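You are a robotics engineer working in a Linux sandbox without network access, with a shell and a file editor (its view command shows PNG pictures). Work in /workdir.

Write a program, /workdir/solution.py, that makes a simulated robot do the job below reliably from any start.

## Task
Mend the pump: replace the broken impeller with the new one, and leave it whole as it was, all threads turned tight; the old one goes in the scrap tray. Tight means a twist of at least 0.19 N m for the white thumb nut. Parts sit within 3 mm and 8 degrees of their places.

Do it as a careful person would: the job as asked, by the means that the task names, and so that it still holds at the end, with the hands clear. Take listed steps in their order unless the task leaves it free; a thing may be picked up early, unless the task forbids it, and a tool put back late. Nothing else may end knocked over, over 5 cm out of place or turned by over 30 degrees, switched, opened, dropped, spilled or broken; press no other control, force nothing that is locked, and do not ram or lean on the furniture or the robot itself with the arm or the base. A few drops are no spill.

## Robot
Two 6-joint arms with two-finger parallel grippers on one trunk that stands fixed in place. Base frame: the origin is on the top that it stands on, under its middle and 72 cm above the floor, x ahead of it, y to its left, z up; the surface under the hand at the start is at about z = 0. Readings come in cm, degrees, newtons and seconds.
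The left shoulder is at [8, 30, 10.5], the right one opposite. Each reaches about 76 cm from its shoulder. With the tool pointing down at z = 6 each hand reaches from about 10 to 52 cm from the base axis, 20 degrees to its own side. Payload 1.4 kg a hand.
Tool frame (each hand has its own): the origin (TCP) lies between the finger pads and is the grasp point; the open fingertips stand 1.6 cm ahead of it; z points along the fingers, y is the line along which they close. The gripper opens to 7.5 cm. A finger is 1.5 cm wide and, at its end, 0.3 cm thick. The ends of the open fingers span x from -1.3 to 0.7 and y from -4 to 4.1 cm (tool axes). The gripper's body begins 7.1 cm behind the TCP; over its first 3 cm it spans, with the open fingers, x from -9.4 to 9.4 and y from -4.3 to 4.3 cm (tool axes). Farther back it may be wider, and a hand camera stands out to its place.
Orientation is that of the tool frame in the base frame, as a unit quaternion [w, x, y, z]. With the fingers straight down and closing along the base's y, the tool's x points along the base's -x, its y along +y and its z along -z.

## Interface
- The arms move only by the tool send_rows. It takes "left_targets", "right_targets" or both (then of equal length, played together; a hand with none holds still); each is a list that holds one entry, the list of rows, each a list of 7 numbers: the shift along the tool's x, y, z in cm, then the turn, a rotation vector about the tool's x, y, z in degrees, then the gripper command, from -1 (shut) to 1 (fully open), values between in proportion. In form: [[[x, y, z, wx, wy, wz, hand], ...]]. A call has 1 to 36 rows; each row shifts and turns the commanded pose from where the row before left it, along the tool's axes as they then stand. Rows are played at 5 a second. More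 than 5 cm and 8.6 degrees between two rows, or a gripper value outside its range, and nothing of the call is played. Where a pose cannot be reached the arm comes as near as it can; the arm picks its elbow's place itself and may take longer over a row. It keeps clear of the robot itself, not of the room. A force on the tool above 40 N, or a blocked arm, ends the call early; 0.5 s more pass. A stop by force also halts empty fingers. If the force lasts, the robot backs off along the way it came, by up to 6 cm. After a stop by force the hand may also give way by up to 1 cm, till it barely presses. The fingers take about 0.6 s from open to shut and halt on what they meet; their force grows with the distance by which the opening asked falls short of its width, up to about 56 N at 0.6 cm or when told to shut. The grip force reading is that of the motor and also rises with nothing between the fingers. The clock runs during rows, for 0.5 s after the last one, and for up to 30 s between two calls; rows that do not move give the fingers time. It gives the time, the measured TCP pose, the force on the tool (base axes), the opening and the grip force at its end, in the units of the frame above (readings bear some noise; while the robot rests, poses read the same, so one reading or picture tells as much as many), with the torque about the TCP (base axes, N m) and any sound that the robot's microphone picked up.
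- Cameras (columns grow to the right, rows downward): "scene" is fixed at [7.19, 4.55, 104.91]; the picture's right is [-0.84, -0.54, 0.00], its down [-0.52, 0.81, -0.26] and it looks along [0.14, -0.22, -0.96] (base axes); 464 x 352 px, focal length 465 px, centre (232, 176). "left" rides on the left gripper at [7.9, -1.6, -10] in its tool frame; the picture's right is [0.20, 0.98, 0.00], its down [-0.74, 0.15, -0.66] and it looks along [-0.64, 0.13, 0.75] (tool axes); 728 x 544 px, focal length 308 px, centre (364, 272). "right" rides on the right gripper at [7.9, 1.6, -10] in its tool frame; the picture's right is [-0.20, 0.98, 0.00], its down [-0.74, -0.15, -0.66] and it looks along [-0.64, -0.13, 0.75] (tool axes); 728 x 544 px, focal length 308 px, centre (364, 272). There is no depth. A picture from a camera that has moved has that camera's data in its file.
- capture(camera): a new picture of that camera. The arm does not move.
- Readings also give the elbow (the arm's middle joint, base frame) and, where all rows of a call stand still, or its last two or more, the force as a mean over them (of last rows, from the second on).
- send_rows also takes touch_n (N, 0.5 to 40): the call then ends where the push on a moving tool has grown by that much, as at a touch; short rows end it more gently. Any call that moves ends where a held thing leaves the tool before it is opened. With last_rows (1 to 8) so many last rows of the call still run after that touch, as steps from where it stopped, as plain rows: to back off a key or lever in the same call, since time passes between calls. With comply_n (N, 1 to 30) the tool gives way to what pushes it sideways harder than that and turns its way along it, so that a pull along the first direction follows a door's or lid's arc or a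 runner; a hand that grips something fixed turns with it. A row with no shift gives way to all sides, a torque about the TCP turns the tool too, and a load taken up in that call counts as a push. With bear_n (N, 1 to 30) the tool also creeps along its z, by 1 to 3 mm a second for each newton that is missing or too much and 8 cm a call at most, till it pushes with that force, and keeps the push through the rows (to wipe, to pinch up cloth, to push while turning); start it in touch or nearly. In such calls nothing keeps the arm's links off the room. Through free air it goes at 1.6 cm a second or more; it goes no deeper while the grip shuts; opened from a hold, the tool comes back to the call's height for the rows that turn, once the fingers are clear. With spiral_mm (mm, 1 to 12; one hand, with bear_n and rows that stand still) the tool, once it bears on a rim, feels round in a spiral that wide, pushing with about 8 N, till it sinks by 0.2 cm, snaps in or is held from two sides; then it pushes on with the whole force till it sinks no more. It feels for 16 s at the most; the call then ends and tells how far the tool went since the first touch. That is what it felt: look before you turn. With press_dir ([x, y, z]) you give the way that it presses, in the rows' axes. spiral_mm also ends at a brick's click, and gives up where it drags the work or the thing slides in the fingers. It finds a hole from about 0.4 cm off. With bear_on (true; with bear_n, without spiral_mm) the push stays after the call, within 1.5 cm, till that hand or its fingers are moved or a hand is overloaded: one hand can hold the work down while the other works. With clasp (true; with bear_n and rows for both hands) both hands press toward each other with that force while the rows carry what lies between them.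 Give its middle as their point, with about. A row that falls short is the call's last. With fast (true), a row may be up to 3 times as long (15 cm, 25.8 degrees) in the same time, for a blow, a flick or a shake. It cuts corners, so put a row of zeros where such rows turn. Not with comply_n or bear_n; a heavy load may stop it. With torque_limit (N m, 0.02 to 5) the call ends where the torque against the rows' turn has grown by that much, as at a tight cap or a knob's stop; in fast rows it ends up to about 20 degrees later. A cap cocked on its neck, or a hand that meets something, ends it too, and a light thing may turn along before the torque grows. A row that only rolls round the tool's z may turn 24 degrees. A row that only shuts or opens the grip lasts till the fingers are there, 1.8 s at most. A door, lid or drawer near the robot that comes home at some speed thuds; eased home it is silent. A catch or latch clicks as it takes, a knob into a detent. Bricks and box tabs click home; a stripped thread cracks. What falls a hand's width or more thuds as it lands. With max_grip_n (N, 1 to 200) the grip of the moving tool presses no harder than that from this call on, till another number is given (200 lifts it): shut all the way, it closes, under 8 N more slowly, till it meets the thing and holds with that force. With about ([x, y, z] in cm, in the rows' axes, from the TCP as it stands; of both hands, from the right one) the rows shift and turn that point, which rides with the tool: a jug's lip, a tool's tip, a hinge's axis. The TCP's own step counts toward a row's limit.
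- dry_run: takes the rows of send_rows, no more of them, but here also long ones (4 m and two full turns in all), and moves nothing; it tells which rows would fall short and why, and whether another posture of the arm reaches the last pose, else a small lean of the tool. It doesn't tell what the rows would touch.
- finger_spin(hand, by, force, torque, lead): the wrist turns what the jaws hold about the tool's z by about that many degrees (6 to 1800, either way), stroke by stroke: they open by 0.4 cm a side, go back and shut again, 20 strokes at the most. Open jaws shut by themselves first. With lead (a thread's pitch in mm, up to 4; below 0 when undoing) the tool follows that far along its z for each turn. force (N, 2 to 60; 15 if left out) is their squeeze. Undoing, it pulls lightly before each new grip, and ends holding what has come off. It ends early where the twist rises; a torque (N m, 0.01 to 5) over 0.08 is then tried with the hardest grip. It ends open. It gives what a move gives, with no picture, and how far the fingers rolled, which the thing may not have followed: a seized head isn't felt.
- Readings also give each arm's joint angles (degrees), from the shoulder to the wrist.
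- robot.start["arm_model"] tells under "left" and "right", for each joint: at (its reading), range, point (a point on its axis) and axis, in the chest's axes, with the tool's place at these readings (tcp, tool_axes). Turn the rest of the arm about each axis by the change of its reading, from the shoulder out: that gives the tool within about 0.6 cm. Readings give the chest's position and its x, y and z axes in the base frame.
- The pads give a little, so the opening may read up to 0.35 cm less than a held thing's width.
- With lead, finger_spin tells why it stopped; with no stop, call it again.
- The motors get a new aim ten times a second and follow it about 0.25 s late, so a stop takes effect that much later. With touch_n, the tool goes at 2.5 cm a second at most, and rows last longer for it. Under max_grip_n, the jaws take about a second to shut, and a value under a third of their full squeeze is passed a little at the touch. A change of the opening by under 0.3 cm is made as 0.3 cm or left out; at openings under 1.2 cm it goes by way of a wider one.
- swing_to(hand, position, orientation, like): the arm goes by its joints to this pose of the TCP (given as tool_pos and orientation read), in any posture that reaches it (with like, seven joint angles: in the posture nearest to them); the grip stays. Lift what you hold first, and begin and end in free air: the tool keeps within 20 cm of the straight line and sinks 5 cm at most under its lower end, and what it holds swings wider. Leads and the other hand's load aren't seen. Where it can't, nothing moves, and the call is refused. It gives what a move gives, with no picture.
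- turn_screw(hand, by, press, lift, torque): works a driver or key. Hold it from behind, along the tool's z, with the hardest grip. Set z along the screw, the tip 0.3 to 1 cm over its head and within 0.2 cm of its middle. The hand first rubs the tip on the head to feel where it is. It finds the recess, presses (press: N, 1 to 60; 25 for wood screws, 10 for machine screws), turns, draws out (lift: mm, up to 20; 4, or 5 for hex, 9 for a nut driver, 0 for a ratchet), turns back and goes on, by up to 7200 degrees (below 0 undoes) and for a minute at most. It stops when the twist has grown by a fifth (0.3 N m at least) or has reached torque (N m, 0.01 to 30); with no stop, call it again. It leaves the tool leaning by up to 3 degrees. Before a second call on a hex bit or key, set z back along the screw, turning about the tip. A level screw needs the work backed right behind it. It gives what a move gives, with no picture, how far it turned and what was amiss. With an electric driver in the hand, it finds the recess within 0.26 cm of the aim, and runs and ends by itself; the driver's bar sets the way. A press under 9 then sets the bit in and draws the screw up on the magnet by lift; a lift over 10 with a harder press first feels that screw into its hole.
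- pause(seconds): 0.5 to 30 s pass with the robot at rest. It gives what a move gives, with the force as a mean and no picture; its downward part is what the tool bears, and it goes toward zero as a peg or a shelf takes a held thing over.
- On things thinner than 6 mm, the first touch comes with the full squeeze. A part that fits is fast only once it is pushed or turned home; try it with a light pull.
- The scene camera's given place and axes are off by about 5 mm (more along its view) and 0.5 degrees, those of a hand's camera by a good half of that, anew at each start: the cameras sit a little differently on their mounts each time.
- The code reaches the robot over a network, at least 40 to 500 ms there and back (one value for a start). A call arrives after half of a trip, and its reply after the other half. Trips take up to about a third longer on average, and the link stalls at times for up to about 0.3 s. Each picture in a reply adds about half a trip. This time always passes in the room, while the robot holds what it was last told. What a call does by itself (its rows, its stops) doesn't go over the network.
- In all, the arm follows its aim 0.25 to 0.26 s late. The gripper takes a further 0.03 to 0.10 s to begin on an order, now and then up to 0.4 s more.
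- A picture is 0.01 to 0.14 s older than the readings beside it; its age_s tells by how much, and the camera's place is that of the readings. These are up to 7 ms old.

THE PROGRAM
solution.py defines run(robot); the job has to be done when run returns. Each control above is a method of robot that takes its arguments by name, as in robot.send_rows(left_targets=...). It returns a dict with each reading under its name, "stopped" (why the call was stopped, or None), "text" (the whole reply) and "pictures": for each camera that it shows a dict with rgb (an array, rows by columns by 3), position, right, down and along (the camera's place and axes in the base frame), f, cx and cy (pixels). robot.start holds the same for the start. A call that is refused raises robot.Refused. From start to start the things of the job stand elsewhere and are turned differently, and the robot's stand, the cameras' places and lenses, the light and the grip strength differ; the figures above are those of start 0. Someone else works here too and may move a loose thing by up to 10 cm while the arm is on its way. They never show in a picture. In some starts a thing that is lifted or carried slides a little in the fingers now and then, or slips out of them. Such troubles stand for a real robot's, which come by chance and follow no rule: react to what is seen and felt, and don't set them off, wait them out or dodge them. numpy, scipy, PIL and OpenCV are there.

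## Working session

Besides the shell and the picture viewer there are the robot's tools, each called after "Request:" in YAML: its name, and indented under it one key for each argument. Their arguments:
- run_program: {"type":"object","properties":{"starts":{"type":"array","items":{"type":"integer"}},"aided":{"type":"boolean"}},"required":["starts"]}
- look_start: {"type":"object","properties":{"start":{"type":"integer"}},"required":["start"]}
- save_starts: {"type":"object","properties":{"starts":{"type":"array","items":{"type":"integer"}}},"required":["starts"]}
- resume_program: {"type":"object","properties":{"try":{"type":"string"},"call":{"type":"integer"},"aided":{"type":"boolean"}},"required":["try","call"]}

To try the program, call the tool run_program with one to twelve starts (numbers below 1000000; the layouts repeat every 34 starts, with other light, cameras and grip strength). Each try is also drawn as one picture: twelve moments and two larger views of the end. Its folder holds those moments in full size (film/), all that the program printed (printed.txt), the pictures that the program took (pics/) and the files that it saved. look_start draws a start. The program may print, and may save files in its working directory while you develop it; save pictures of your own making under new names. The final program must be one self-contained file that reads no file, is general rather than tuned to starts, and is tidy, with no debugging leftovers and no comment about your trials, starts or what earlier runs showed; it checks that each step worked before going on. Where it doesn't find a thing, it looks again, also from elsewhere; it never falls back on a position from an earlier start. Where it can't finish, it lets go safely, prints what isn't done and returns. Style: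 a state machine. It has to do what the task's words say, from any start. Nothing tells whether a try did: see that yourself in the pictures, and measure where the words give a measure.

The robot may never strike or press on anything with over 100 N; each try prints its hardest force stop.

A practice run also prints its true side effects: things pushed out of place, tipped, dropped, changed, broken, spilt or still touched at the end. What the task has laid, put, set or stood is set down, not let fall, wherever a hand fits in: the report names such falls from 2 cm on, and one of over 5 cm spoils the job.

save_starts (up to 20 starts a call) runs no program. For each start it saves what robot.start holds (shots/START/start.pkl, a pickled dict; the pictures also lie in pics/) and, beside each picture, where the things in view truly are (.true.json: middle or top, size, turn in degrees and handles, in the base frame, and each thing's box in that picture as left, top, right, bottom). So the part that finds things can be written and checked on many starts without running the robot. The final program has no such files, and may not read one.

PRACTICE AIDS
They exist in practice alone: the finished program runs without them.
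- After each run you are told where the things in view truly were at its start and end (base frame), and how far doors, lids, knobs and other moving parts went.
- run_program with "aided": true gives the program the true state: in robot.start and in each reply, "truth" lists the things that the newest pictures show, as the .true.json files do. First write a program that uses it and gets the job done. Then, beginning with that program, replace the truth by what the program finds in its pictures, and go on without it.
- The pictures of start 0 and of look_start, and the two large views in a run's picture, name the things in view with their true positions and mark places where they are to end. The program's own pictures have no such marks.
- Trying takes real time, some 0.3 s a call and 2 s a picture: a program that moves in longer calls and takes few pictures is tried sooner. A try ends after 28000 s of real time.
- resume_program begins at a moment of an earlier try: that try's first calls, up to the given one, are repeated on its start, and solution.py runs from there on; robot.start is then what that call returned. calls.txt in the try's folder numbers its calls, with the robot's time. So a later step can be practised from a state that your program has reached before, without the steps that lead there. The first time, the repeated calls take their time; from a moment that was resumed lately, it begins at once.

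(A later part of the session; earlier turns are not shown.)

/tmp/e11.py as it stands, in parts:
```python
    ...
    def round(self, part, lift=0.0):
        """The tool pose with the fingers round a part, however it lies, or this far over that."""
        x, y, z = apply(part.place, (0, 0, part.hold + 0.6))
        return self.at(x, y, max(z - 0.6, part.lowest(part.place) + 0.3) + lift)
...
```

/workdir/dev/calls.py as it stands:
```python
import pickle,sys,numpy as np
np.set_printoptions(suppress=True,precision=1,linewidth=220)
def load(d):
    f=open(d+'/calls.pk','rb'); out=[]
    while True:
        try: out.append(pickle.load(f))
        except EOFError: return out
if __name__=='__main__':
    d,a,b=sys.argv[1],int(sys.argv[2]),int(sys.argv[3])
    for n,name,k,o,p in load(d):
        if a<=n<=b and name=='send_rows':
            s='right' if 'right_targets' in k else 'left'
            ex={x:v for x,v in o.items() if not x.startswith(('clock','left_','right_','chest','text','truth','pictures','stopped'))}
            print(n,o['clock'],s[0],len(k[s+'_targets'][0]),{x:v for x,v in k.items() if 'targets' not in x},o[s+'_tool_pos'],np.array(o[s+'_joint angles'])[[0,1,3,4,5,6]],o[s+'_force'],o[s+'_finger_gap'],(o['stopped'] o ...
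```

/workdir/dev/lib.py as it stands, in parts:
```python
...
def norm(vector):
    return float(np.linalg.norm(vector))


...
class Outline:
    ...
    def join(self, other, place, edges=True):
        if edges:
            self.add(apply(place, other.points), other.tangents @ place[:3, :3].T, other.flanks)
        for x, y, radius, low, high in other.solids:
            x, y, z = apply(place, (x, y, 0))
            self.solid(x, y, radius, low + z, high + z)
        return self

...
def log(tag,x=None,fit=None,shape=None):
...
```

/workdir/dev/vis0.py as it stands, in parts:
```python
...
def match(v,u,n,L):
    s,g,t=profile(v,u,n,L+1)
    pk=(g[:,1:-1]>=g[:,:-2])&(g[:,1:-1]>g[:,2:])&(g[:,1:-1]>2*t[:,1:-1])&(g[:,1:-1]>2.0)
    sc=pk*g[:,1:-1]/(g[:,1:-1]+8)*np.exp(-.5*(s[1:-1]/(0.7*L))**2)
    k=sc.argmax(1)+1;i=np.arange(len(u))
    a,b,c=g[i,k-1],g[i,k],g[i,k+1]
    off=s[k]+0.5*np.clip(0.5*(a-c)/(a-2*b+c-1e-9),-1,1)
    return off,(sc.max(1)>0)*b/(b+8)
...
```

```bash
cd /workdir; cat > dev/t49.py <<'EOF'
import sys,re,glob
from lib import *
from calls import load
D=[]
for d in sorted(glob.glob(sys.argv[1])):
    C=load(d); L=open(d+'/log.txt').read().split('\n')
    ST=[(int(m[2]),m[1]) for l in L if (m:=re.match(r'== (\S+) #(\d+)',l))]
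    by={c[0]:c for c in C}
    for n,name,k,o,p in C:
        if k.get('bear_n')==5:
            st=[s for a,s in ST if a<n][-1]
            s='right' if 'right_targets' in k else 'left'
            w,x,y,z=o[s+'_orientation']; R=Rotation.from_quat([x,y,z,w]).as_matrix()
            pos=np.array(o[s+'_tool_pos']); r=pos[:2]-(6,30 if s=='left' else -30); r/=norm(r); M=np.array([[*r,0],[-r[1],r[0],0],[0,0,1]])
            # history of the line-up
            h=[]; m=n-1
            while m in by and (by[m][1]=='capture' or (len(by[m][2].get(s+'_targets',[[]])[0])<=4 and 'bear_n' not in by[m][2])) and len(h)<9:
                if by[m][1]!='capture':
                    rows=np.array(by[m][2][s+'_targets'][0]); h.append((M@R@rows[:,:3].sum(0),M@(np.array(by[m][3][s+'_tool_pos'])-pos)))
                m-=1
            print(d[-3:],n,st[4:10],'drift',-h[0][1].round(2),'| cmd->pos',' '.join(f"{a.round(2)}{b.round(2)}" for a,b in h[:3][::-1]))
            D.append(-h[0][1])
print(np.mean(D,0),np.std(D,0))
EOF
python3 dev/t49.py 'runs/026_start*' | cut -c1-230
```

```text
342 248 new_im drift [-0.3  0.  -0.5] | cmd->pos [0.1 0.1 0.1][0.3 0.1 0.6] [-0.  -0.1 -0.1][0.3 0.1 0.6] [-0.  -0.1 -0.1][ 0.3 -0.   0.5]
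342 269 cap drift [-0.1  0.1 -1. ] | cmd->pos [ 0.2  0.  -0.2][-0.  -0.1  1.3] [ 0.1  0.1 -0.2][ 0.1 -0.1  1.1] [ 0.   0.  -0.1][ 0.1 -0.1  1. ]
342 301 cover drift [-0.2 -0.  -1.1] | cmd->pos [-0.1 -0.  -0.1][ 0.3 -0.   1.2] [-0.1 -0.  -0.1][0.2 0.1 1.1] [-0.  -0.1  0. ][0.2 0.  1.1]
342 330 w_on_n drift [-0.2 -0.  -0.5] | cmd->pos [-0.1  0.1 -0.1][ 0.4 -0.3  0.7] [-0.1  0.  -0. ][ 0.4 -0.1  0.6] [-0.   0.1 -0. ][0.2 0.  0.5]
342 403 w_on_n drift [-0.2  0.1 -0.7] | cmd->pos [ 0.1 -0.1  0. ][0.1 0.  0.6] [ 0.1 -0.   0. ][0.1 0.  0.7] [ 0.1 -0.   0. ][ 0.2 -0.1  0.7]
342 484 w_on_n drift [-0.3  0.  -0.6] | cmd->pos [ 0. -0. -0.][0.4 0.  0.5] [-0. -0.  0.][0.4 0.  0.5] [-0. -0.  0.][ 0.3 -0.   0.6]
349 276 new_im drift [ 0.1  0.1 -1. ] | cmd->pos [0. 0. 0.][-0.2 -0.1  1. ] [ 0.1 -0.  -0. ][-0.2 -0.   1. ] [ 0.1 -0.1 -0. ][-0.1 -0.1  1. ]
349 324 cap drift [-0.1  0.  -0.3] | cmd->pos [-0.  0.  0.][ 0.1 -0.   0.3] [-0.  0.  0.][ 0.1 -0.   0.3] [-0. -0.  0.][ 0.1 -0.   0.3]
349 374 cover drift [-0.   0.  -0.1] | cmd->pos [ 0. -0. -0.][0.  0.  0.1] [ 0. -0. -0.][ 0.  -0.   0.1] [0.1 0.  0. ][ 0.  -0.   0.1]
349 406 w_on_n drift [-0.1  0.  -0.4] | cmd->pos [ 0.1 -0.1  0. ][ 0.1 -0.1  0.4] [-0.   0.  -0.1][ 0.1 -0.   0.5] [-0.  -0.  -0.1][ 0.1 -0.   0.4]
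349 469 w_on_n drift [ 0.   0.  -0.4] | cmd->pos [-0.1 -0.1 -0. ][ 0.  -0.   0.4] [-0. -0. -0.][-0.  -0.   0.4] [ 0. -0. -0.][-0.  -0.   0.4]
349 552 w_on_n drift [-0.   0.  -0.2] | cmd->pos [-0.  0. -0.][0.1 0.1 0.2] [-0.  -0.1 -0. ][ 0.  -0.   0.2] [ 0.  0. -0.][ 0.  -0.   0.2]
349 577 w_on_n drift [-0.1  0.  -0.5] | cmd->pos [ 0. -0. -0.][ 0.1 -0.   0.5] [ 0. -0. -0.][0.1 0.1 0.5] [ 0.  -0.1 -0. ][ 0.1 -0.   0.5]
353 225 new_im drift [-0.   0.  -1.1] | cmd->pos [ 0.1  0.1 -0.1][ 0.  -0.1  1.2] [-0.  0. -0.][ 0.  -0.1  1.2] [-0.  0. -0.][ 0.  -0.   1.1]
353 252 cap drift [ 0.1  0.  -0.9] | cmd->pos [0.  0.1 0. ][-0.1 -0.2  0.8] [-0.   0.1  0.1][-0.1 -0.1  0.9] [-0.   0.1  0. ][-0.1 -0.   0.9]
353 284 cover drift [-0.2 -0.  -0.3] | cmd->pos [-0.1  0.   0. ][ 0.4 -0.1  0.4] [-0.1  0.  -0.1][0.4 0.  0.4] [-0.1 -0.  -0. ][0.2 0.  0.3]
353 320 w_on_n drift [-0.   0.  -0.5] | cmd->pos [-0.  -0.   0.1][-0.  -0.   0.3] [-0.  -0.   0.1][ 0.  -0.   0.5] [-0.1 -0.  -0. ][ 0.  -0.   0.5]
353 392 w_on_n drift [-0.2 -0.1 -0.2] | cmd->pos [-0.1  0.1 -0. ][0.3 0.  0.3] [-0.1 -0.  -0. ][ 0.2 -0.   0.2] [-0.1  0.  -0. ][0.2 0.1 0.2]
353 403 w_on_n drift [ 0.1  0.1 -0.5] | cmd->pos [-0. -0. -0.][-0.1 -0.   0.6] [-0.  0. -0.][-0.  -0.   0.6] [-0.1 -0.  -0. ][-0.1 -0.1  0.5]
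353 480 w_on_n drift [ 0.   0.  -0.1] | cmd->pos [-0. -0.  0.][ 0.1 -0.1  0.1] [-0.  0.  0.][-0.1  0.1  0.2] [ 0.1 -0.1 -0. ][-0.  -0.   0.1]
373 218 new_im drift [-0.1 -0.  -1.2] | cmd->pos [0. 0. 0.][0.  0.  1.3] [-0.  0. -0.][0.  0.  1.3] [-0. -0. -0.][0.1 0.  1.2]
373 247 cap drift [-0.4  0.  -0.5] | cmd->pos [ 0.1 -0.   0. ][ 0.4 -0.   0.5] [-0.1  0.  -0.1][ 0.4 -0.   0.5] [-0.  -0.  -0.1][ 0.4 -0.   0.5]
375 255 new_im drift [-0.1  0.1 -0.9] | cmd->pos [-0.   0.1 -0. ][ 0.1 -0.1  1. ] [-0.  0. -0.][ 0.2 -0.   1. ] [-0. -0. -0.][ 0.1 -0.1  0.9]
375 300 cap drift [-0.2  0.  -0.3] | cmd->pos [-0.  0. -0.][ 0.2 -0.   0.3] [ 0.  0. -0.][ 0.1 -0.   0.3] [ 0.1 -0.   0. ][ 0.2 -0.   0.3]
375 328 cover drift [-0.1  0.1 -1. ] | cmd->pos [-0.   0.   0.1][-0.  -0.1  0.9] [0.1 0.  0.1][-0.  -0.1  0.9] [0.  0.1 0. ][ 0.1 -0.1  1. ]
375 372 w_on_n drift [-0.2 -0.  -0.3] | cmd->pos [ 0. -0.  0.][0.1 0.1 0.3] [ 0. -0.  0.][0.2 0.1 0.3] [ 0.1 -0.1  0. ][0.2 0.  0.3]
384 240 new_im drift [-0.2  0.1 -1.1] | cmd->pos [ 0.1 -0.1 -0. ][0.1 0.  1.1] [ 0.  -0.1  0. ][ 0.2 -0.1  1.1] [-0.1  0.  -0.1][ 0.2 -0.1  1.1]
384 272 cap drift [-0.3  0.  -0.6] | cmd->pos [ 0.1 -0.   0. ][ 0.5 -0.1  0.7] [-0.1 -0.  -0.1][ 0.3 -0.1  0.6] [-0.1  0.1  0. ][ 0.3 -0.   0.6]
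390 212 new_im drift [ 0.1 -0.  -1.1] | cmd->pos [ 0.3  0.1 -2. ][-0.2 -0.2  1.6] [ 0.1  0.1 -0.4][-0.1 -0.1  1.1] [ 0.   0.1 -0.1][-0.1  0.   1.1]
390 231 cap drift [ 0.  -0.  -1.1] | cmd->pos [-0.1  0.1 -0.4][-0.1 -0.1  1.2] [ 0.   0.1 -0.1][-0.  -0.1  1.2] [ 0.   0.  -0.1][-0.   0.   1.1]
390 251 cover drift [ 0.  -0.  -1.1] | cmd->pos [ 0.  -0.2 -2.9][0.2 0.3 1.6] [-0.1 -0.2 -0.4][0.1 0.  1.2] [-0.1 -0.  -0.2][-0.   0.   1.1]
390 277 w_on_n drift [-0.2 -0.  -0.5] | cmd->pos [-0. -0.  0.][ 0.2 -0.3  0.5] [ 0.1  0.1 -0.1][ 0.2 -0.1  0.5] [-0.   0.  -0.1][0.2 0.  0.5]
390 342 w_on_n drift [-0.1 -0.  -0.5] | cmd->pos [-0.1 -0.1 -0.3][ 0.  -0.1  0.8] [ 0.   0.1 -0.3][ 0.  -0.   0.5] [ 0.   0.  -0.1][0.1 0.  0.5]
390 396 w_on_n drift [ 0.1 -0.  -0.7] | cmd->pos [-0.   0.1 -0. ][-0.  -0.1  0.7] [-0.   0.1 -0. ][-0.1 -0.   0.7] [-0.   0.1 -0. ][-0.1  0.   0.7]
404 218 new_im drift [-0.  0. -1.] | cmd->pos [0. 0. 0.][0. 0. 1.] [ 0. -0.  0.][-0.   0.   1.1] [ 0.1 -0.  -0. ][ 0. -0.  1.]
404 259 cap drift [-0.1 -0.  -0.3] | cmd->pos [-0.1  0.  -0. ][ 0.2 -0.1  0.4] [-0.1  0.1 -0. ][ 0.1 -0.1  0.3] [0. 0. 0.][0.1 0.  0.3]
404 293 cover drift [-0.2 -0.  -0.3] | cmd->pos [ 0.  -0.1  0. ][0.2 0.1 0.3] [-0. -0. -0.][0.2 0.1 0.3] [ 0. -0. -0.][0.2 0.  0.3]
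404 314 w_on_n drift [-0.   0.  -0.5] | cmd->pos [-0.1  0.1 -0.5][-0.2 -0.   0.7] [ 0.1  0.  -0.2][-0.   0.   0.6] [ 0.1  0.  -0.1][ 0.  -0.   0.5]
404 382 w_on_n drift [-0.2 -0.  -0.3] | cmd->pos [-0.1 -0.1  0. ][0.2 0.1 0.3] [-0. -0.  0.][0.2 0.1 0.3] [-0. -0.  0.][0.2 0.  0.3]
404 400 w_on_n drift [-0.1 -0.2 -0.4] | cmd->pos [-0.1 -0.1  0. ][0.2 0.2 0.4] [-0.1 -0.  -0. ][0.1 0.2 0.4] [-0.  -0.1 -0. ][0.1 0.2 0.4]
404 492 w_on_n drift [-0.2 -0.  -0.3] | cmd->pos [-0.1  0.  -0. ][0.2 0.  0.3] [0. 0. 0.][0.2 0.  0.3] [ 0.  0. -0.][0.2 0.  0.3]
t60 194 new_im drift [ 0.   0.1 -0.8] | cmd->pos [ 0.1  0.  -0.1][ 0.1 -0.1  0.9] [-0.1  0.1 -0.1][ 0.1 -0.   0.8] [-0.1 -0.1 -0. ][-0.  -0.1  0.8]
t60 212 cap drift [-0.  -0.1 -0.7] | cmd->pos [ 0.1  0.1 -1.8][ 0.  -0.2  0.9] [ 0.   0.2 -0.1][0.  0.1 0.7]
t60 264 cover drift [-0.1  0.  -0.7] | cmd->pos [-0.   0.1 -2.8][-0.  -0.2  1.2] [ 0.   0.1 -0.3][0.1 0.  0.9] [-0.1 -0.  -0.1][ 0.1 -0.   0.7]
t60 286 w_on_n drift [ 0.1  0.  -0.6] | cmd->pos [-0.1  0.  -0.1][-0.1  0.1  0.5] [ 0.  -0.1  0. ][-0.1  0.1  0.5] [ 0.  -0.1  0. ][-0.1 -0.   0.6]
[-0.1  0.  -0.6] [0.1 0.  0.3]
```

```bash
cd /workdir && wc -l src/*.py
```

```text
   112 src/a_geometry.py
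   337 src/b_vision.py
    96 src/c_shapes.py
   234 src/d_arm.py
   250 src/e_bench.py
   244 src/f1_mover.py
   275 src/f2_handler.py
   367 src/f3_fitter.py
   254 src/g_job.py
  2169 total
```

```bash
cd /workdir && cat src/d_arm.py src/f1_mover.py
```

```text
# ---------------------------------------------------------------- an arm

class Trouble(Exception):
    """A step did not work."""


class Moved(Trouble):
    """The pump or a tray is not where it was."""


class Arm:
    """One arm. Its methods take true poses; pictures of level things correct its readings."""

    JOINTS = (0, 1, 3, 4, 5, 6)
    STIFFNESS = 26.0  # N for each cm that the command lies beyond the tool

    def __init__(self, robot, side):
        self.robot, self.side = robot, side
        self.mirror = 1 if side == "right" else -1
        model = robot.start["arm_model"][side]
        chest = np.array(robot.start["chest position"], float)
        self.home = np.array(model["at"], float)[list(self.JOINTS)]
        self.limits = np.array(model["range"], float)[list(self.JOINTS)]
        self.axes = np.array(model["axis"], float)[list(self.JOINTS)]
        self.pivots = np.array(model["point"], float)[list(self.JOINTS)] + chest
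        turn = Rotation.from_matrix(np.array(model["tool_axes"], float).T).as_rotvec()
        self.home_tool = pose(chest + model["tcp"], np.degrees(turn))
        self.base = self.pivots[0, :2]
        self.errors = np.zeros(12)  # each joint's offset, and its sag under the hand's weight
        self.sightings = []
        ahead = pointing_down(*(self.base + (34, 0)), 11.4, 0)
        self.datum = self.influence(self.solve(ahead), ahead[:3, 3]) * np.c_[[1, 1, 0, 0, 0, 0]]
        self.note(robot.start)
        self.command = self.read.copy()
        self.hand = 1.0
        self.given_mount = inv(self.read) @ camera_pose(robot.start["pictures"][side])
        self.mount = self.given_mount  # the camera's pose on the hand,
        self.checked = False           # and whether that has been measured

    # ---- readings and kinematics

    def note(self, reply):
        self.reply = reply
        w, x, y, z = reply[self.side + "_orientation"]
        self.read = pose(reply[self.side + "_tool_pos"], np.degrees(Rotation.from_quat([x, y, z, w]).as_rotvec()))
        self.joints = np.array(reply[self.side + "_joint angles"], float)[list(self.JOINTS)]
        self.gap = reply[self.side + "_finger_gap"]
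        self.force = np.array(reply[self.side + "_force"], float)
        self.torque = np.array(reply[self.side + "_wrist_torque"], float)
        return reply

    def chain(self, joints):
        """The tool's pose, and the joints' axes and pivots, at these joint angles."""
        T, axes, pivots = np.eye(4), [], []
        for axis, pivot, angle in zip(self.axes, self.pivots, joints - self.home):
            axes.append(T[:3, :3] @ axis)
            pivots.append(apply(T, pivot))
            T = T @ pose(pivot, axis * angle) @ pose(-pivot)
        return T @ self.home_tool, np.array(axes), np.array(pivots)

    def influence(self, joints, point):
        """How a point on the tool shifts and turns for each unit of self.errors."""
        tool, axes, pivots = self.chain(joints)
        motion = np.vstack([np.radians(np.cross(axes, point - pivots)).T, axes.T])
        load = (np.cross(apply(tool, (-3, 0, -11)) - pivots, (0, 0, -1)) * axes).sum(1) / 30
        return np.hstack([motion, motion * load])

    def sensitivity(self, joints, point):
        """The same as against the readings, whose x and y are right with the hand straight ahead."""
        return self.influence(joints, point) - self.datum

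    def correction(self, joints):
        """What takes a read pose to the true one at these joint angles."""
        tcp = self.chain(joints)[0][:3, 3]
        error = self.sensitivity(joints, tcp) @ self.errors
        return pose(tcp + error[:3], error[3:]) @ pose(-tcp)

    @property
    def tool(self):
        return self.correction(self.joints) @ self.read

    def solve(self, target):
        """The joint angles, elbow up, whose reading is the target; None if out of reach."""
        wrist = apply(target, (-4.3, 0, -13))[:2] - self.base
        swing = bearing(wrist) * self.axes[0, 2]
        roll = wrap(bearing(wrist) - bearing(-target[:2, 0]))
        joints = np.array([swing, 2.0 * (norm(wrist) - 27), 90 - 1.5 * (norm(wrist) - 30), 75, 90, roll])
        for _ in range(25):
            tool, axes, pivots = self.chain(joints)
            error = np.concatenate([target[:3, 3] - tool[:3, 3], turn_of(target @ inv(tool))])
            if norm(error) < 0.01:
                return joints
            motion = np.vstack([np.radians(np.cross(axes, tool[:3, 3] - pivots)).T, axes.T])
            step = np.linalg.solve(motion.T @ motion + 1e-4 * np.eye(6), motion.T @ error)
            joints = joints + step * min(1.0, 20 / np.abs(step).max())
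        return None

    def as_read(self, target):
        """The reading at which the tool truly is at the target, and its joint angles."""
        joints = self.solve(target)
        if joints is None:
            return inv(self.correction(self.joints)) @ target, None
        goal = inv(self.correction(joints)) @ target
        return goal, self.solve(goal)

    def attains(self, target, margin):
        """The joint angles at a true pose; None unless they keep this far from their stops."""
        joints = self.as_read(target)[1]
        if joints is None or np.minimum(joints - self.limits[:, 0], self.limits[:, 1] - joints).min() < margin:
            return None
        return joints

    def body(self, joints):
        """Spheres (x, y, z, radius) that take in the arm and its hand, all but the fingers."""
        tool, _, pivots = self.chain(joints)
        pieces = ((np.linspace(pivots[1], pivots[2], 5), 4.0), (np.linspace(pivots[2], pivots[3], 9), np.linspace(6, 4.5, 9)),
                  (pivots[4:], 6.0), (apply(tool, HAND), 1.5))
        return np.vstack([np.insert(points, 3, radius, axis=1) for points, radius in pieces])

    def learn(self, view, outline, place, floor, anchored=False):
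        """Fit the joints' errors to all sightings of things that stand level on a floor of known height.

        Anchored sightings are all of one thing in one place. Corrects the view, and gives the place anew.
        """
        middle = pose(outline.middle)
        noise = np.array([0.12, 0.12, 0.06 + 0.2 / outline.size, 2.2 / outline.size, 2.2 / outline.size, 0.5])
        weights = np.array([anchored, anchored, 1, 1, 1, anchored]) / noise
        self.sightings.append((view.joints, inv(view.correction) @ place @ middle, floor + middle[2, 3], weights))
        rows = [np.diag(1 / np.array([1.5] * 6 + [0.2, 1.0, 1.5, 1.5, 0.7, 0.3] + [3.0, 3.0, 6.0]))]
        values = [np.zeros(15)]
        for joints, seen, height, weights in self.sightings:
            first = self.sightings[0][1] if weights[0] else seen
            level = upright(*first[:2, 3], height, yaw_of(first))
            slope = np.hstack([self.sensitivity(joints, seen[:3, 3]), -np.eye(6)[:, [0, 1, 5]]])
            rows.append(slope * weights[:, None])
            values.append(np.concatenate([(level - seen)[:3, 3], turn_of(level @ inv(seen))]) * weights)
        self.errors = np.linalg.lstsq(np.vstack(rows), np.concatenate(values), rcond=None)[0][:12]
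        change = self.correction(view.joints) @ inv(view.correction)
        view.camera, view.tool, view.correction = change @ view.camera, change @ view.tool, change @ view.correction
        return change @ place

    # ---- pictures

    def look(self):
        picture = self.robot.capture(camera=self.side)["pictures"][self.side]
        self.read = camera_pose(picture) @ inv(self.given_mount)
        view = View(picture, self.tool @ self.mount, self.tool, self.gap)
        view.joints, view.correction = self.joints, self.correction(self.joints)
        return view

    def prospect(self, tool):
        """What a picture would take in from this tool pose."""
        return View(self.robot.start["pictures"][self.side], tool @ self.mount, tool, 7.5)

    def find_fingers(self):
        """Measure how the camera sits on the hand, from the open fingers' outline."""
        picture = self.robot.capture(camera=self.side)["pictures"][self.side]
        given = self.given_mount
        view = View(picture, given)
        steps = [(*(given[:3, 2] * d), 0, 0, 0) for d in np.arange(-0.9, 1, 0.3)]
        shape = finger_outline(self.mirror)
        fit = view.find(shape, np.eye(4), (0.5, 0.5, 0.5, 0.01, 0.01, 0.01), 19, steps)
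        log("fingers", (round(fit.score, 2), fit.place[:3, 3]))
        if fit.score > 0.7:
            self.mount, self.checked = shifted(given, -fit.place[:3, 3]), True

    # ---- motion

    def rows(self, steps, shift, turn):
        """Rows from the present command on. A step is a pose, an opening (float) or a wait (int)."""
        rows, here, hand = [], self.command, self.hand
        for step in steps:
            if isinstance(step, int):
                rows += [[0.0] * 6 + [hand]] * step
            elif isinstance(step, float):
                hand = round(float(np.clip(step / 3.75 - 1, -1, 1)), 2)
                rows.append([0.0] * 6 + [hand])
            else:
                start, whole = here, offset(here, self.as_read(step)[0])
                count = int(np.ceil(max(norm(whole[:3]) / shift, norm(whole[3:]) / turn, 1e-6)))
                for k in range(1, count + 1):
                    row = np.round(offset(here, start @ pose(whole[:3] * k / count, whole[3:] * k / count)), 2)
                    rows.append([*map(float, row), hand])
                    here = here @ pose(row[:3], row[3:])
        return rows

    def go(self, *steps, shift=3.0, turn=8.0, **options):
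        """Play the steps, with straight lines between poses; gives why it stopped, or None."""
        rows = self.rows(steps, shift, turn)
        if turn > 8.5:
            options["fast"] = True
        for first in range(0, len(rows), 36):
            part = rows[first:first + 36]
            reply = self.note(self.robot.send_rows(**{self.side + "_targets": [part]}, **options))
            for row in part:
                self.command = self.command @ pose(row[:3], row[3:6])
            self.hand = part[-1][6]
            stop = reply["stopped"] or next((key for key in reply if "out of reach" in key), None)
            if stop:
                self.command = self.read.copy()
                return stop
        return None

    def push(self, force, seconds, **options):
        """Bear straight down. That leaves the command just under the tool, and aside with it if it felt round."""
        down = [round(float(value), 3) for value in -self.tool[2, :3]]
        if not self.go(int(5 * seconds), bear_n=force, press_dir=down, **options):
            went = (self.read - self.command)[:3, 3] * (1 if "spiral_mm" in options else (0, 0, 1))
            self.command = shifted(self.command, went - (0, 0, force / self.STIFFNESS))

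    def trim(self):
        """In free air the tool rests close to its command; if it doesn't, take up the command from the reading."""
        lag = offset(self.read, self.command)
        if norm(lag[:3]) > 1.0 or norm(lag[3:]) > 3.0:
            log("trim", lag)
            self.command = self.read.copy()

    @property
    def aim(self):
        """The true pose that the present command stands for."""
        return self.correction(self.joints) @ self.command

    def settle(self, target, within=0.06, lean=0.7, tries=6):
        """Correct the command until the tool rests at the target."""
        for _ in range(tries):
            error = offset(self.tool, target)
            away = target[:3, 3] - self.tool[:3, 3]
            if norm(away[:2]) < within and abs(away[2]) < 2 * within and norm(error[3:]) < lean:
                break
            aim = self.aim @ pose(0.7 * error[:3], 0.5 * error[3:])
            if norm((aim - self.tool)[:3, 3]) > 2.2 or self.go(aim, 3):
                raise Trouble(f"the {self.side} hand is held up")


# ---------------------------------------------------------------- getting about

class Mover:
    """An arm at the bench: it finds its way between the things there, and keeps the pump in sight."""

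    ROLLS = (0, 20, -20, 40, -40, 60, -60, 80, -80, 100, -100)

    def __init__(self, arm, bench):
        self.arm, self.bench = arm, bench
        self.load = None
        self.other = None  # the other arm, which is parked while this one works
        self.folded = tilt_of(arm.read @ FLIP) > 45
        self.parked = False
        self.waiting = np.zeros((0, 4))  # the spheres that this arm takes up while the other one works

    @property
    def grip(self):
        """The upright frame between the fingertips."""
        return self.arm.tool @ inv(LEANING)

    @property
    def hang(self):
        """How far the load hangs under the fingertips."""
        return max(self.load.hold, -self.load.lowest(LEANING @ self.load.held)) if self.load else 0.0

    def outward(self, spot):
        return bearing(np.asarray(spot)[:2] - self.arm.base)

    # ---- reach

    def room(self, tool, obstacle):
        """How far the arm stays from the shelf, and from an obstacle, at a tool pose; below 0 if it cannot be there."""
        arm, bench = self.arm, self.bench
        joints = arm.attains(tool, 4) if bench.headroom(tool) > 1.0 else None
        if joints is None:
            return -9.0
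        body = arm.body(joints)
        return min(bench.shelf_room(body), apart(body, obstacle))

    def is_free(self, tool):
        return self.room(tool, self.other.waiting) > 2.2

    def can_reach(self, spot, heights, yaw, lean=15):
        return all(self.is_free(gripping(*spot[:2], z, yaw, lean)) for z in heights)

    def best_yaw(self, spot, heights, rolls=ROLLS):
        yaws = (self.outward(spot) + roll for roll in rolls)
        return next((yaw for yaw in yaws if self.can_reach(spot, heights, yaw)), None)

    def heights_at(self, spot, part):
        """The least and greatest height of the fingertips as they take or leave a part at this spot."""
        return self.bench.floor(spot) + part.hold, self.bench.passing_height(spot) + part.hold

    def reaches(self, spot, part):
        return self.best_yaw(spot, self.heights_at(spot, part)) is not None

    # ---- moving

    def check_grip(self):
        """Notice if the load is lost."""
        if self.load and self.arm.gap < self.load.width - 0.7:
            log("dropped", self.arm)
            part, self.load = self.load, None
            part.place = levelled(self.arm.tool @ part.held, 0)
            part.lost = part.fallen = True
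            raise Trouble(f"the {part.name} slipped out of the fingers")

    def move(self, *steps, **options):
        """Play the steps; gives why it stopped, or None."""
        self.parked = False
        stop = self.arm.go(*steps, **options)
        self.check_grip()
        return stop

    def glide(self, *steps, **options):
        """Play steps that should meet nothing. What stops the left forearm is the shelf, nearer than was thought."""
        stop = self.move(*steps, **options)
        if stop:
            if "forearm" in stop and self.arm.side == "left":
                self.bench.shelf = self.bench.shelf - (1, 1.5, 0)
            raise Trouble(f"the {self.arm.side} arm was stopped: {stop}")

    def route(self, target, pull):
        """Tool poses round the arm's foot, over the target; midway they are drawn in by pull."""
        ends = []
        for grip in (self.grip, target @ inv(LEANING)):
            out = self.outward(grip[:3, 3])
            ends.append(np.array([norm(grip[:2, 3] - self.arm.base), out, wrap(yaw_of(grip) - out), grip[2, 3]]))
        change = ends[1] - ends[0]
        length = np.hypot(abs(change[0]) + 2 * pull, np.radians(change[1]) * ends[0][0])
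        path = []
        for t in np.linspace(0, 1, int(max(length / 2.5, abs(change[1] + change[2]) / 12)) + 2):
            radius, out, roll, z = ends[0] + t * change
            spot = self.arm.base + polar(radius - pull * np.sin(np.pi * t), out)
            path.append(gripping(*spot, max(z, self.bench.passing_height(spot) + self.hang), out + roll))
        return path

    def best_route(self, target):
        routes = (self.route(target, pull) for pull in (0, 3, 6, 9))
        return min(routes, key=lambda route: sum(not self.is_free(tool) for tool in route))

    def travel(self, target, rest=4):
        """Go up, across and down again to a tool pose."""
        path = self.best_route(target)
        self.glide(path[0], 1, *path[1:], 1, target, rest, shift=3.0, turn=14)
        self.arm.trim()
        if norm((self.arm.tool - target)[:3, 3]) > 2.5:
            raise Trouble(f"the {self.arm.side} arm was held up on its way")

    @property
    def widest(self):
        """The farthest bearing to which the raised arm may swing out."""
        arm, bench = self.arm, self.bench
        for azimuth in range(30, -60, -5):
            ray = [(*(arm.base + polar(r, -azimuth * arm.mirror)), 37, 6) for r in range(0, 40, 2)]
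            if bench.shelf is None or bench.shelf_room(np.array(ray)) > 3:
                break
        return -azimuth * arm.mirror

    def high_pose(self, inward=0, radius=17.0):
        """A pose with the hand high, turned in by this angle from the widest bearing."""
        yaw = np.clip(self.widest + inward * self.arm.mirror, -60, 60)
        return pointing_down(*(self.arm.base + polar(radius, yaw)), 15.0, yaw)

    def folded_pose(self, azimuth):
        """The arm folded as far as its readings allow, so that it passes under the shelf."""
        read = gripping(*(self.arm.base + polar(25.5, azimuth)), 11.2, azimuth, 56)
        return self.arm.correction(self.arm.solve(read)) @ read

    @property
    def rest_azimuth(self):
        """How far the folded arm swings out: not far under the shelf, where other things stand."""
        aside = self.bench.shelf[1] + 7 - self.arm.base[1] if self.arm.side == "left" else 99
        return -self.arm.mirror * float(np.degrees(np.arcsin(np.clip(aside / 25, 0, 0.5))))

    def curve(self, start, end):
        """Tool poses from one to another, round the arm's foot; the arm swings early and stretches late."""
        first, last = (upright(*self.arm.base, 0, self.outward(tool[:3, 3])) for tool in (start, end))
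        near = inv(first) @ start
        change, swing = offset(near, inv(last) @ end), yaw_of(last) - yaw_of(first)
        return [first @ upright(0, 0, 0, t * swing) @ near @ pose(t * t * change[:3], t * t * change[3:])
                for t in np.linspace(0, 1, int(abs(swing) / 7 + norm(change[:3]) / 4) + 2)[1:]]

    def swing_folded(self, azimuth):
        folded = self.folded_pose(self.outward(self.arm.tool[:3, 3]))
        self.folded = True
        self.glide(folded, *self.curve(folded, self.folded_pose(azimuth)), 2)
        self.arm.trim()

    def unfold(self):
        if self.folded:
            self.swing_folded(self.widest)
            self.glide(self.high_pose(), 2)
            self.folded = False

    def stand_by(self, inward=0, radius=17.0):
        """Take the hand to a high pose."""
        self.unfold()
        here, tool = self.arm.tool, self.high_pose(inward, radius)
        if self.arm.sightings:
            self.travel(tool)
        else:
            self.glide(shifted(here, (0, 0, max(14.5 - here[2, 3], 0))), 1, tool, 4)

    def park(self):
        """Fold the arm, and swing it out of the other one's way."""
        if not self.parked:
            if not self.folded:
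                self.stand_by()
            self.swing_folded(self.rest_azimuth)
            self.parked = True

    # ---- looking

    def check_camera(self):
        for inward, radius in ((0, 24), (15, 27), (30, 24), (45, 27)):
            if not self.arm.checked:
                self.arm.go(7.5)
                self.stand_by(inward, radius)
                self.arm.find_fingers()
        if not self.arm.checked:
            raise Trouble(f"the {self.arm.side} camera does not make out its fingers")

    def loaded(self, shape, view):
        """The pump's outline with the load in front of it."""
        if self.load:
            shape.join(self.load.outline, inv(self.bench.pump) @ view.tool @ self.load.held, edges=False)
        return shape

    def calibrate(self):
        """Learn the arm's errors, and the pump's place, from three views of the pump."""
        arm, bench = self.arm, self.bench
        arm.sightings = []
        for rolls in ((0, 20, -20, 40, -40), (-70, -50, -30), (70, 50, 30)):
            yaw = self.best_yaw(bench.pump[:2, 3], [14], rolls)
            if yaw is None:
                continue
            self.travel(gripping(*bench.pump[:2, 3], 14, yaw), 6)
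            view = arm.look()
            shape = self.loaded(bench.pump_outline(), view)
            fit = view.locate(shape, bench.pump, 0.75)
            log("first", view, fit)
            if fit.score > 0.6:
                bench.pump = levelled(arm.learn(view, shape, fit.place, 0, anchored=True), 9)
        if not arm.sightings:
            raise Moved(f"the {arm.side} camera does not find the pump")

    def see_pump(self, view=None, learn=False):
        """Update the pump's pose from a picture."""
        view, bench = view or self.arm.look(), self.bench
        shape = self.loaded(bench.pump_outline(), view)
        fit = view.locate(shape, bench.pump, 0.62)
        log("pump", view, fit)
        if fit.score < 0.52:
            raise Moved("the pump is not where it was")
        place = self.arm.learn(view, shape, fit.place, 0) if learn and fit.score > 0.7 else fit.place
        bench.pump = levelled(place, 9)

    def see_load(self, view):
        """Update how the load sits in the fingers; whether that is still much as it was gripped."""
        part = self.load
        prior = view.tool @ part.gripped
        slides = [(0, 0, z, *(view.tool[:3, 1] * angle)) for z in np.arange(part.hold - part.height, 0.5, 0.3)
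                  for angle in range(-30, 31, 5)]
        depths = view.depths(apply(prior, part.outline.middle), np.linspace(-0.5, 0.5, 5))
        firm = view.find(part.outline, prior, (0.4, 0.4, 0.4, 0.3, 0.3, 1), 10, depths)
        loose = view.find(part.outline, prior, (1, 1, 1, 8, 8, 8), 16, slides, 12)
        fit = loose if loose.support > firm.support + 0.08 else firm
        change = displacement(prior, fit.place, part.outline.middle)
        slid = fit is loose and (norm(change[:3]) > 0.8 or norm(change[3:5]) > max(4, 11 / part.outline.size))
        log("load", view, fit)
        log("slid" if slid else "  firm", (round(firm.support, 2), round(loose.support, 2), change))
        if fit.score > 0.4:
            part.held = inv(view.tool) @ fit.place
        return fit.score > 0.4 and not slid

    def check_load(self):
        """Take a picture in which the load has to sit as it was gripped."""
        view = self.arm.look()
        if not self.see_load(view):
            raise Trouble(f"the {self.load.name} has slid in the fingers")
        return view
```

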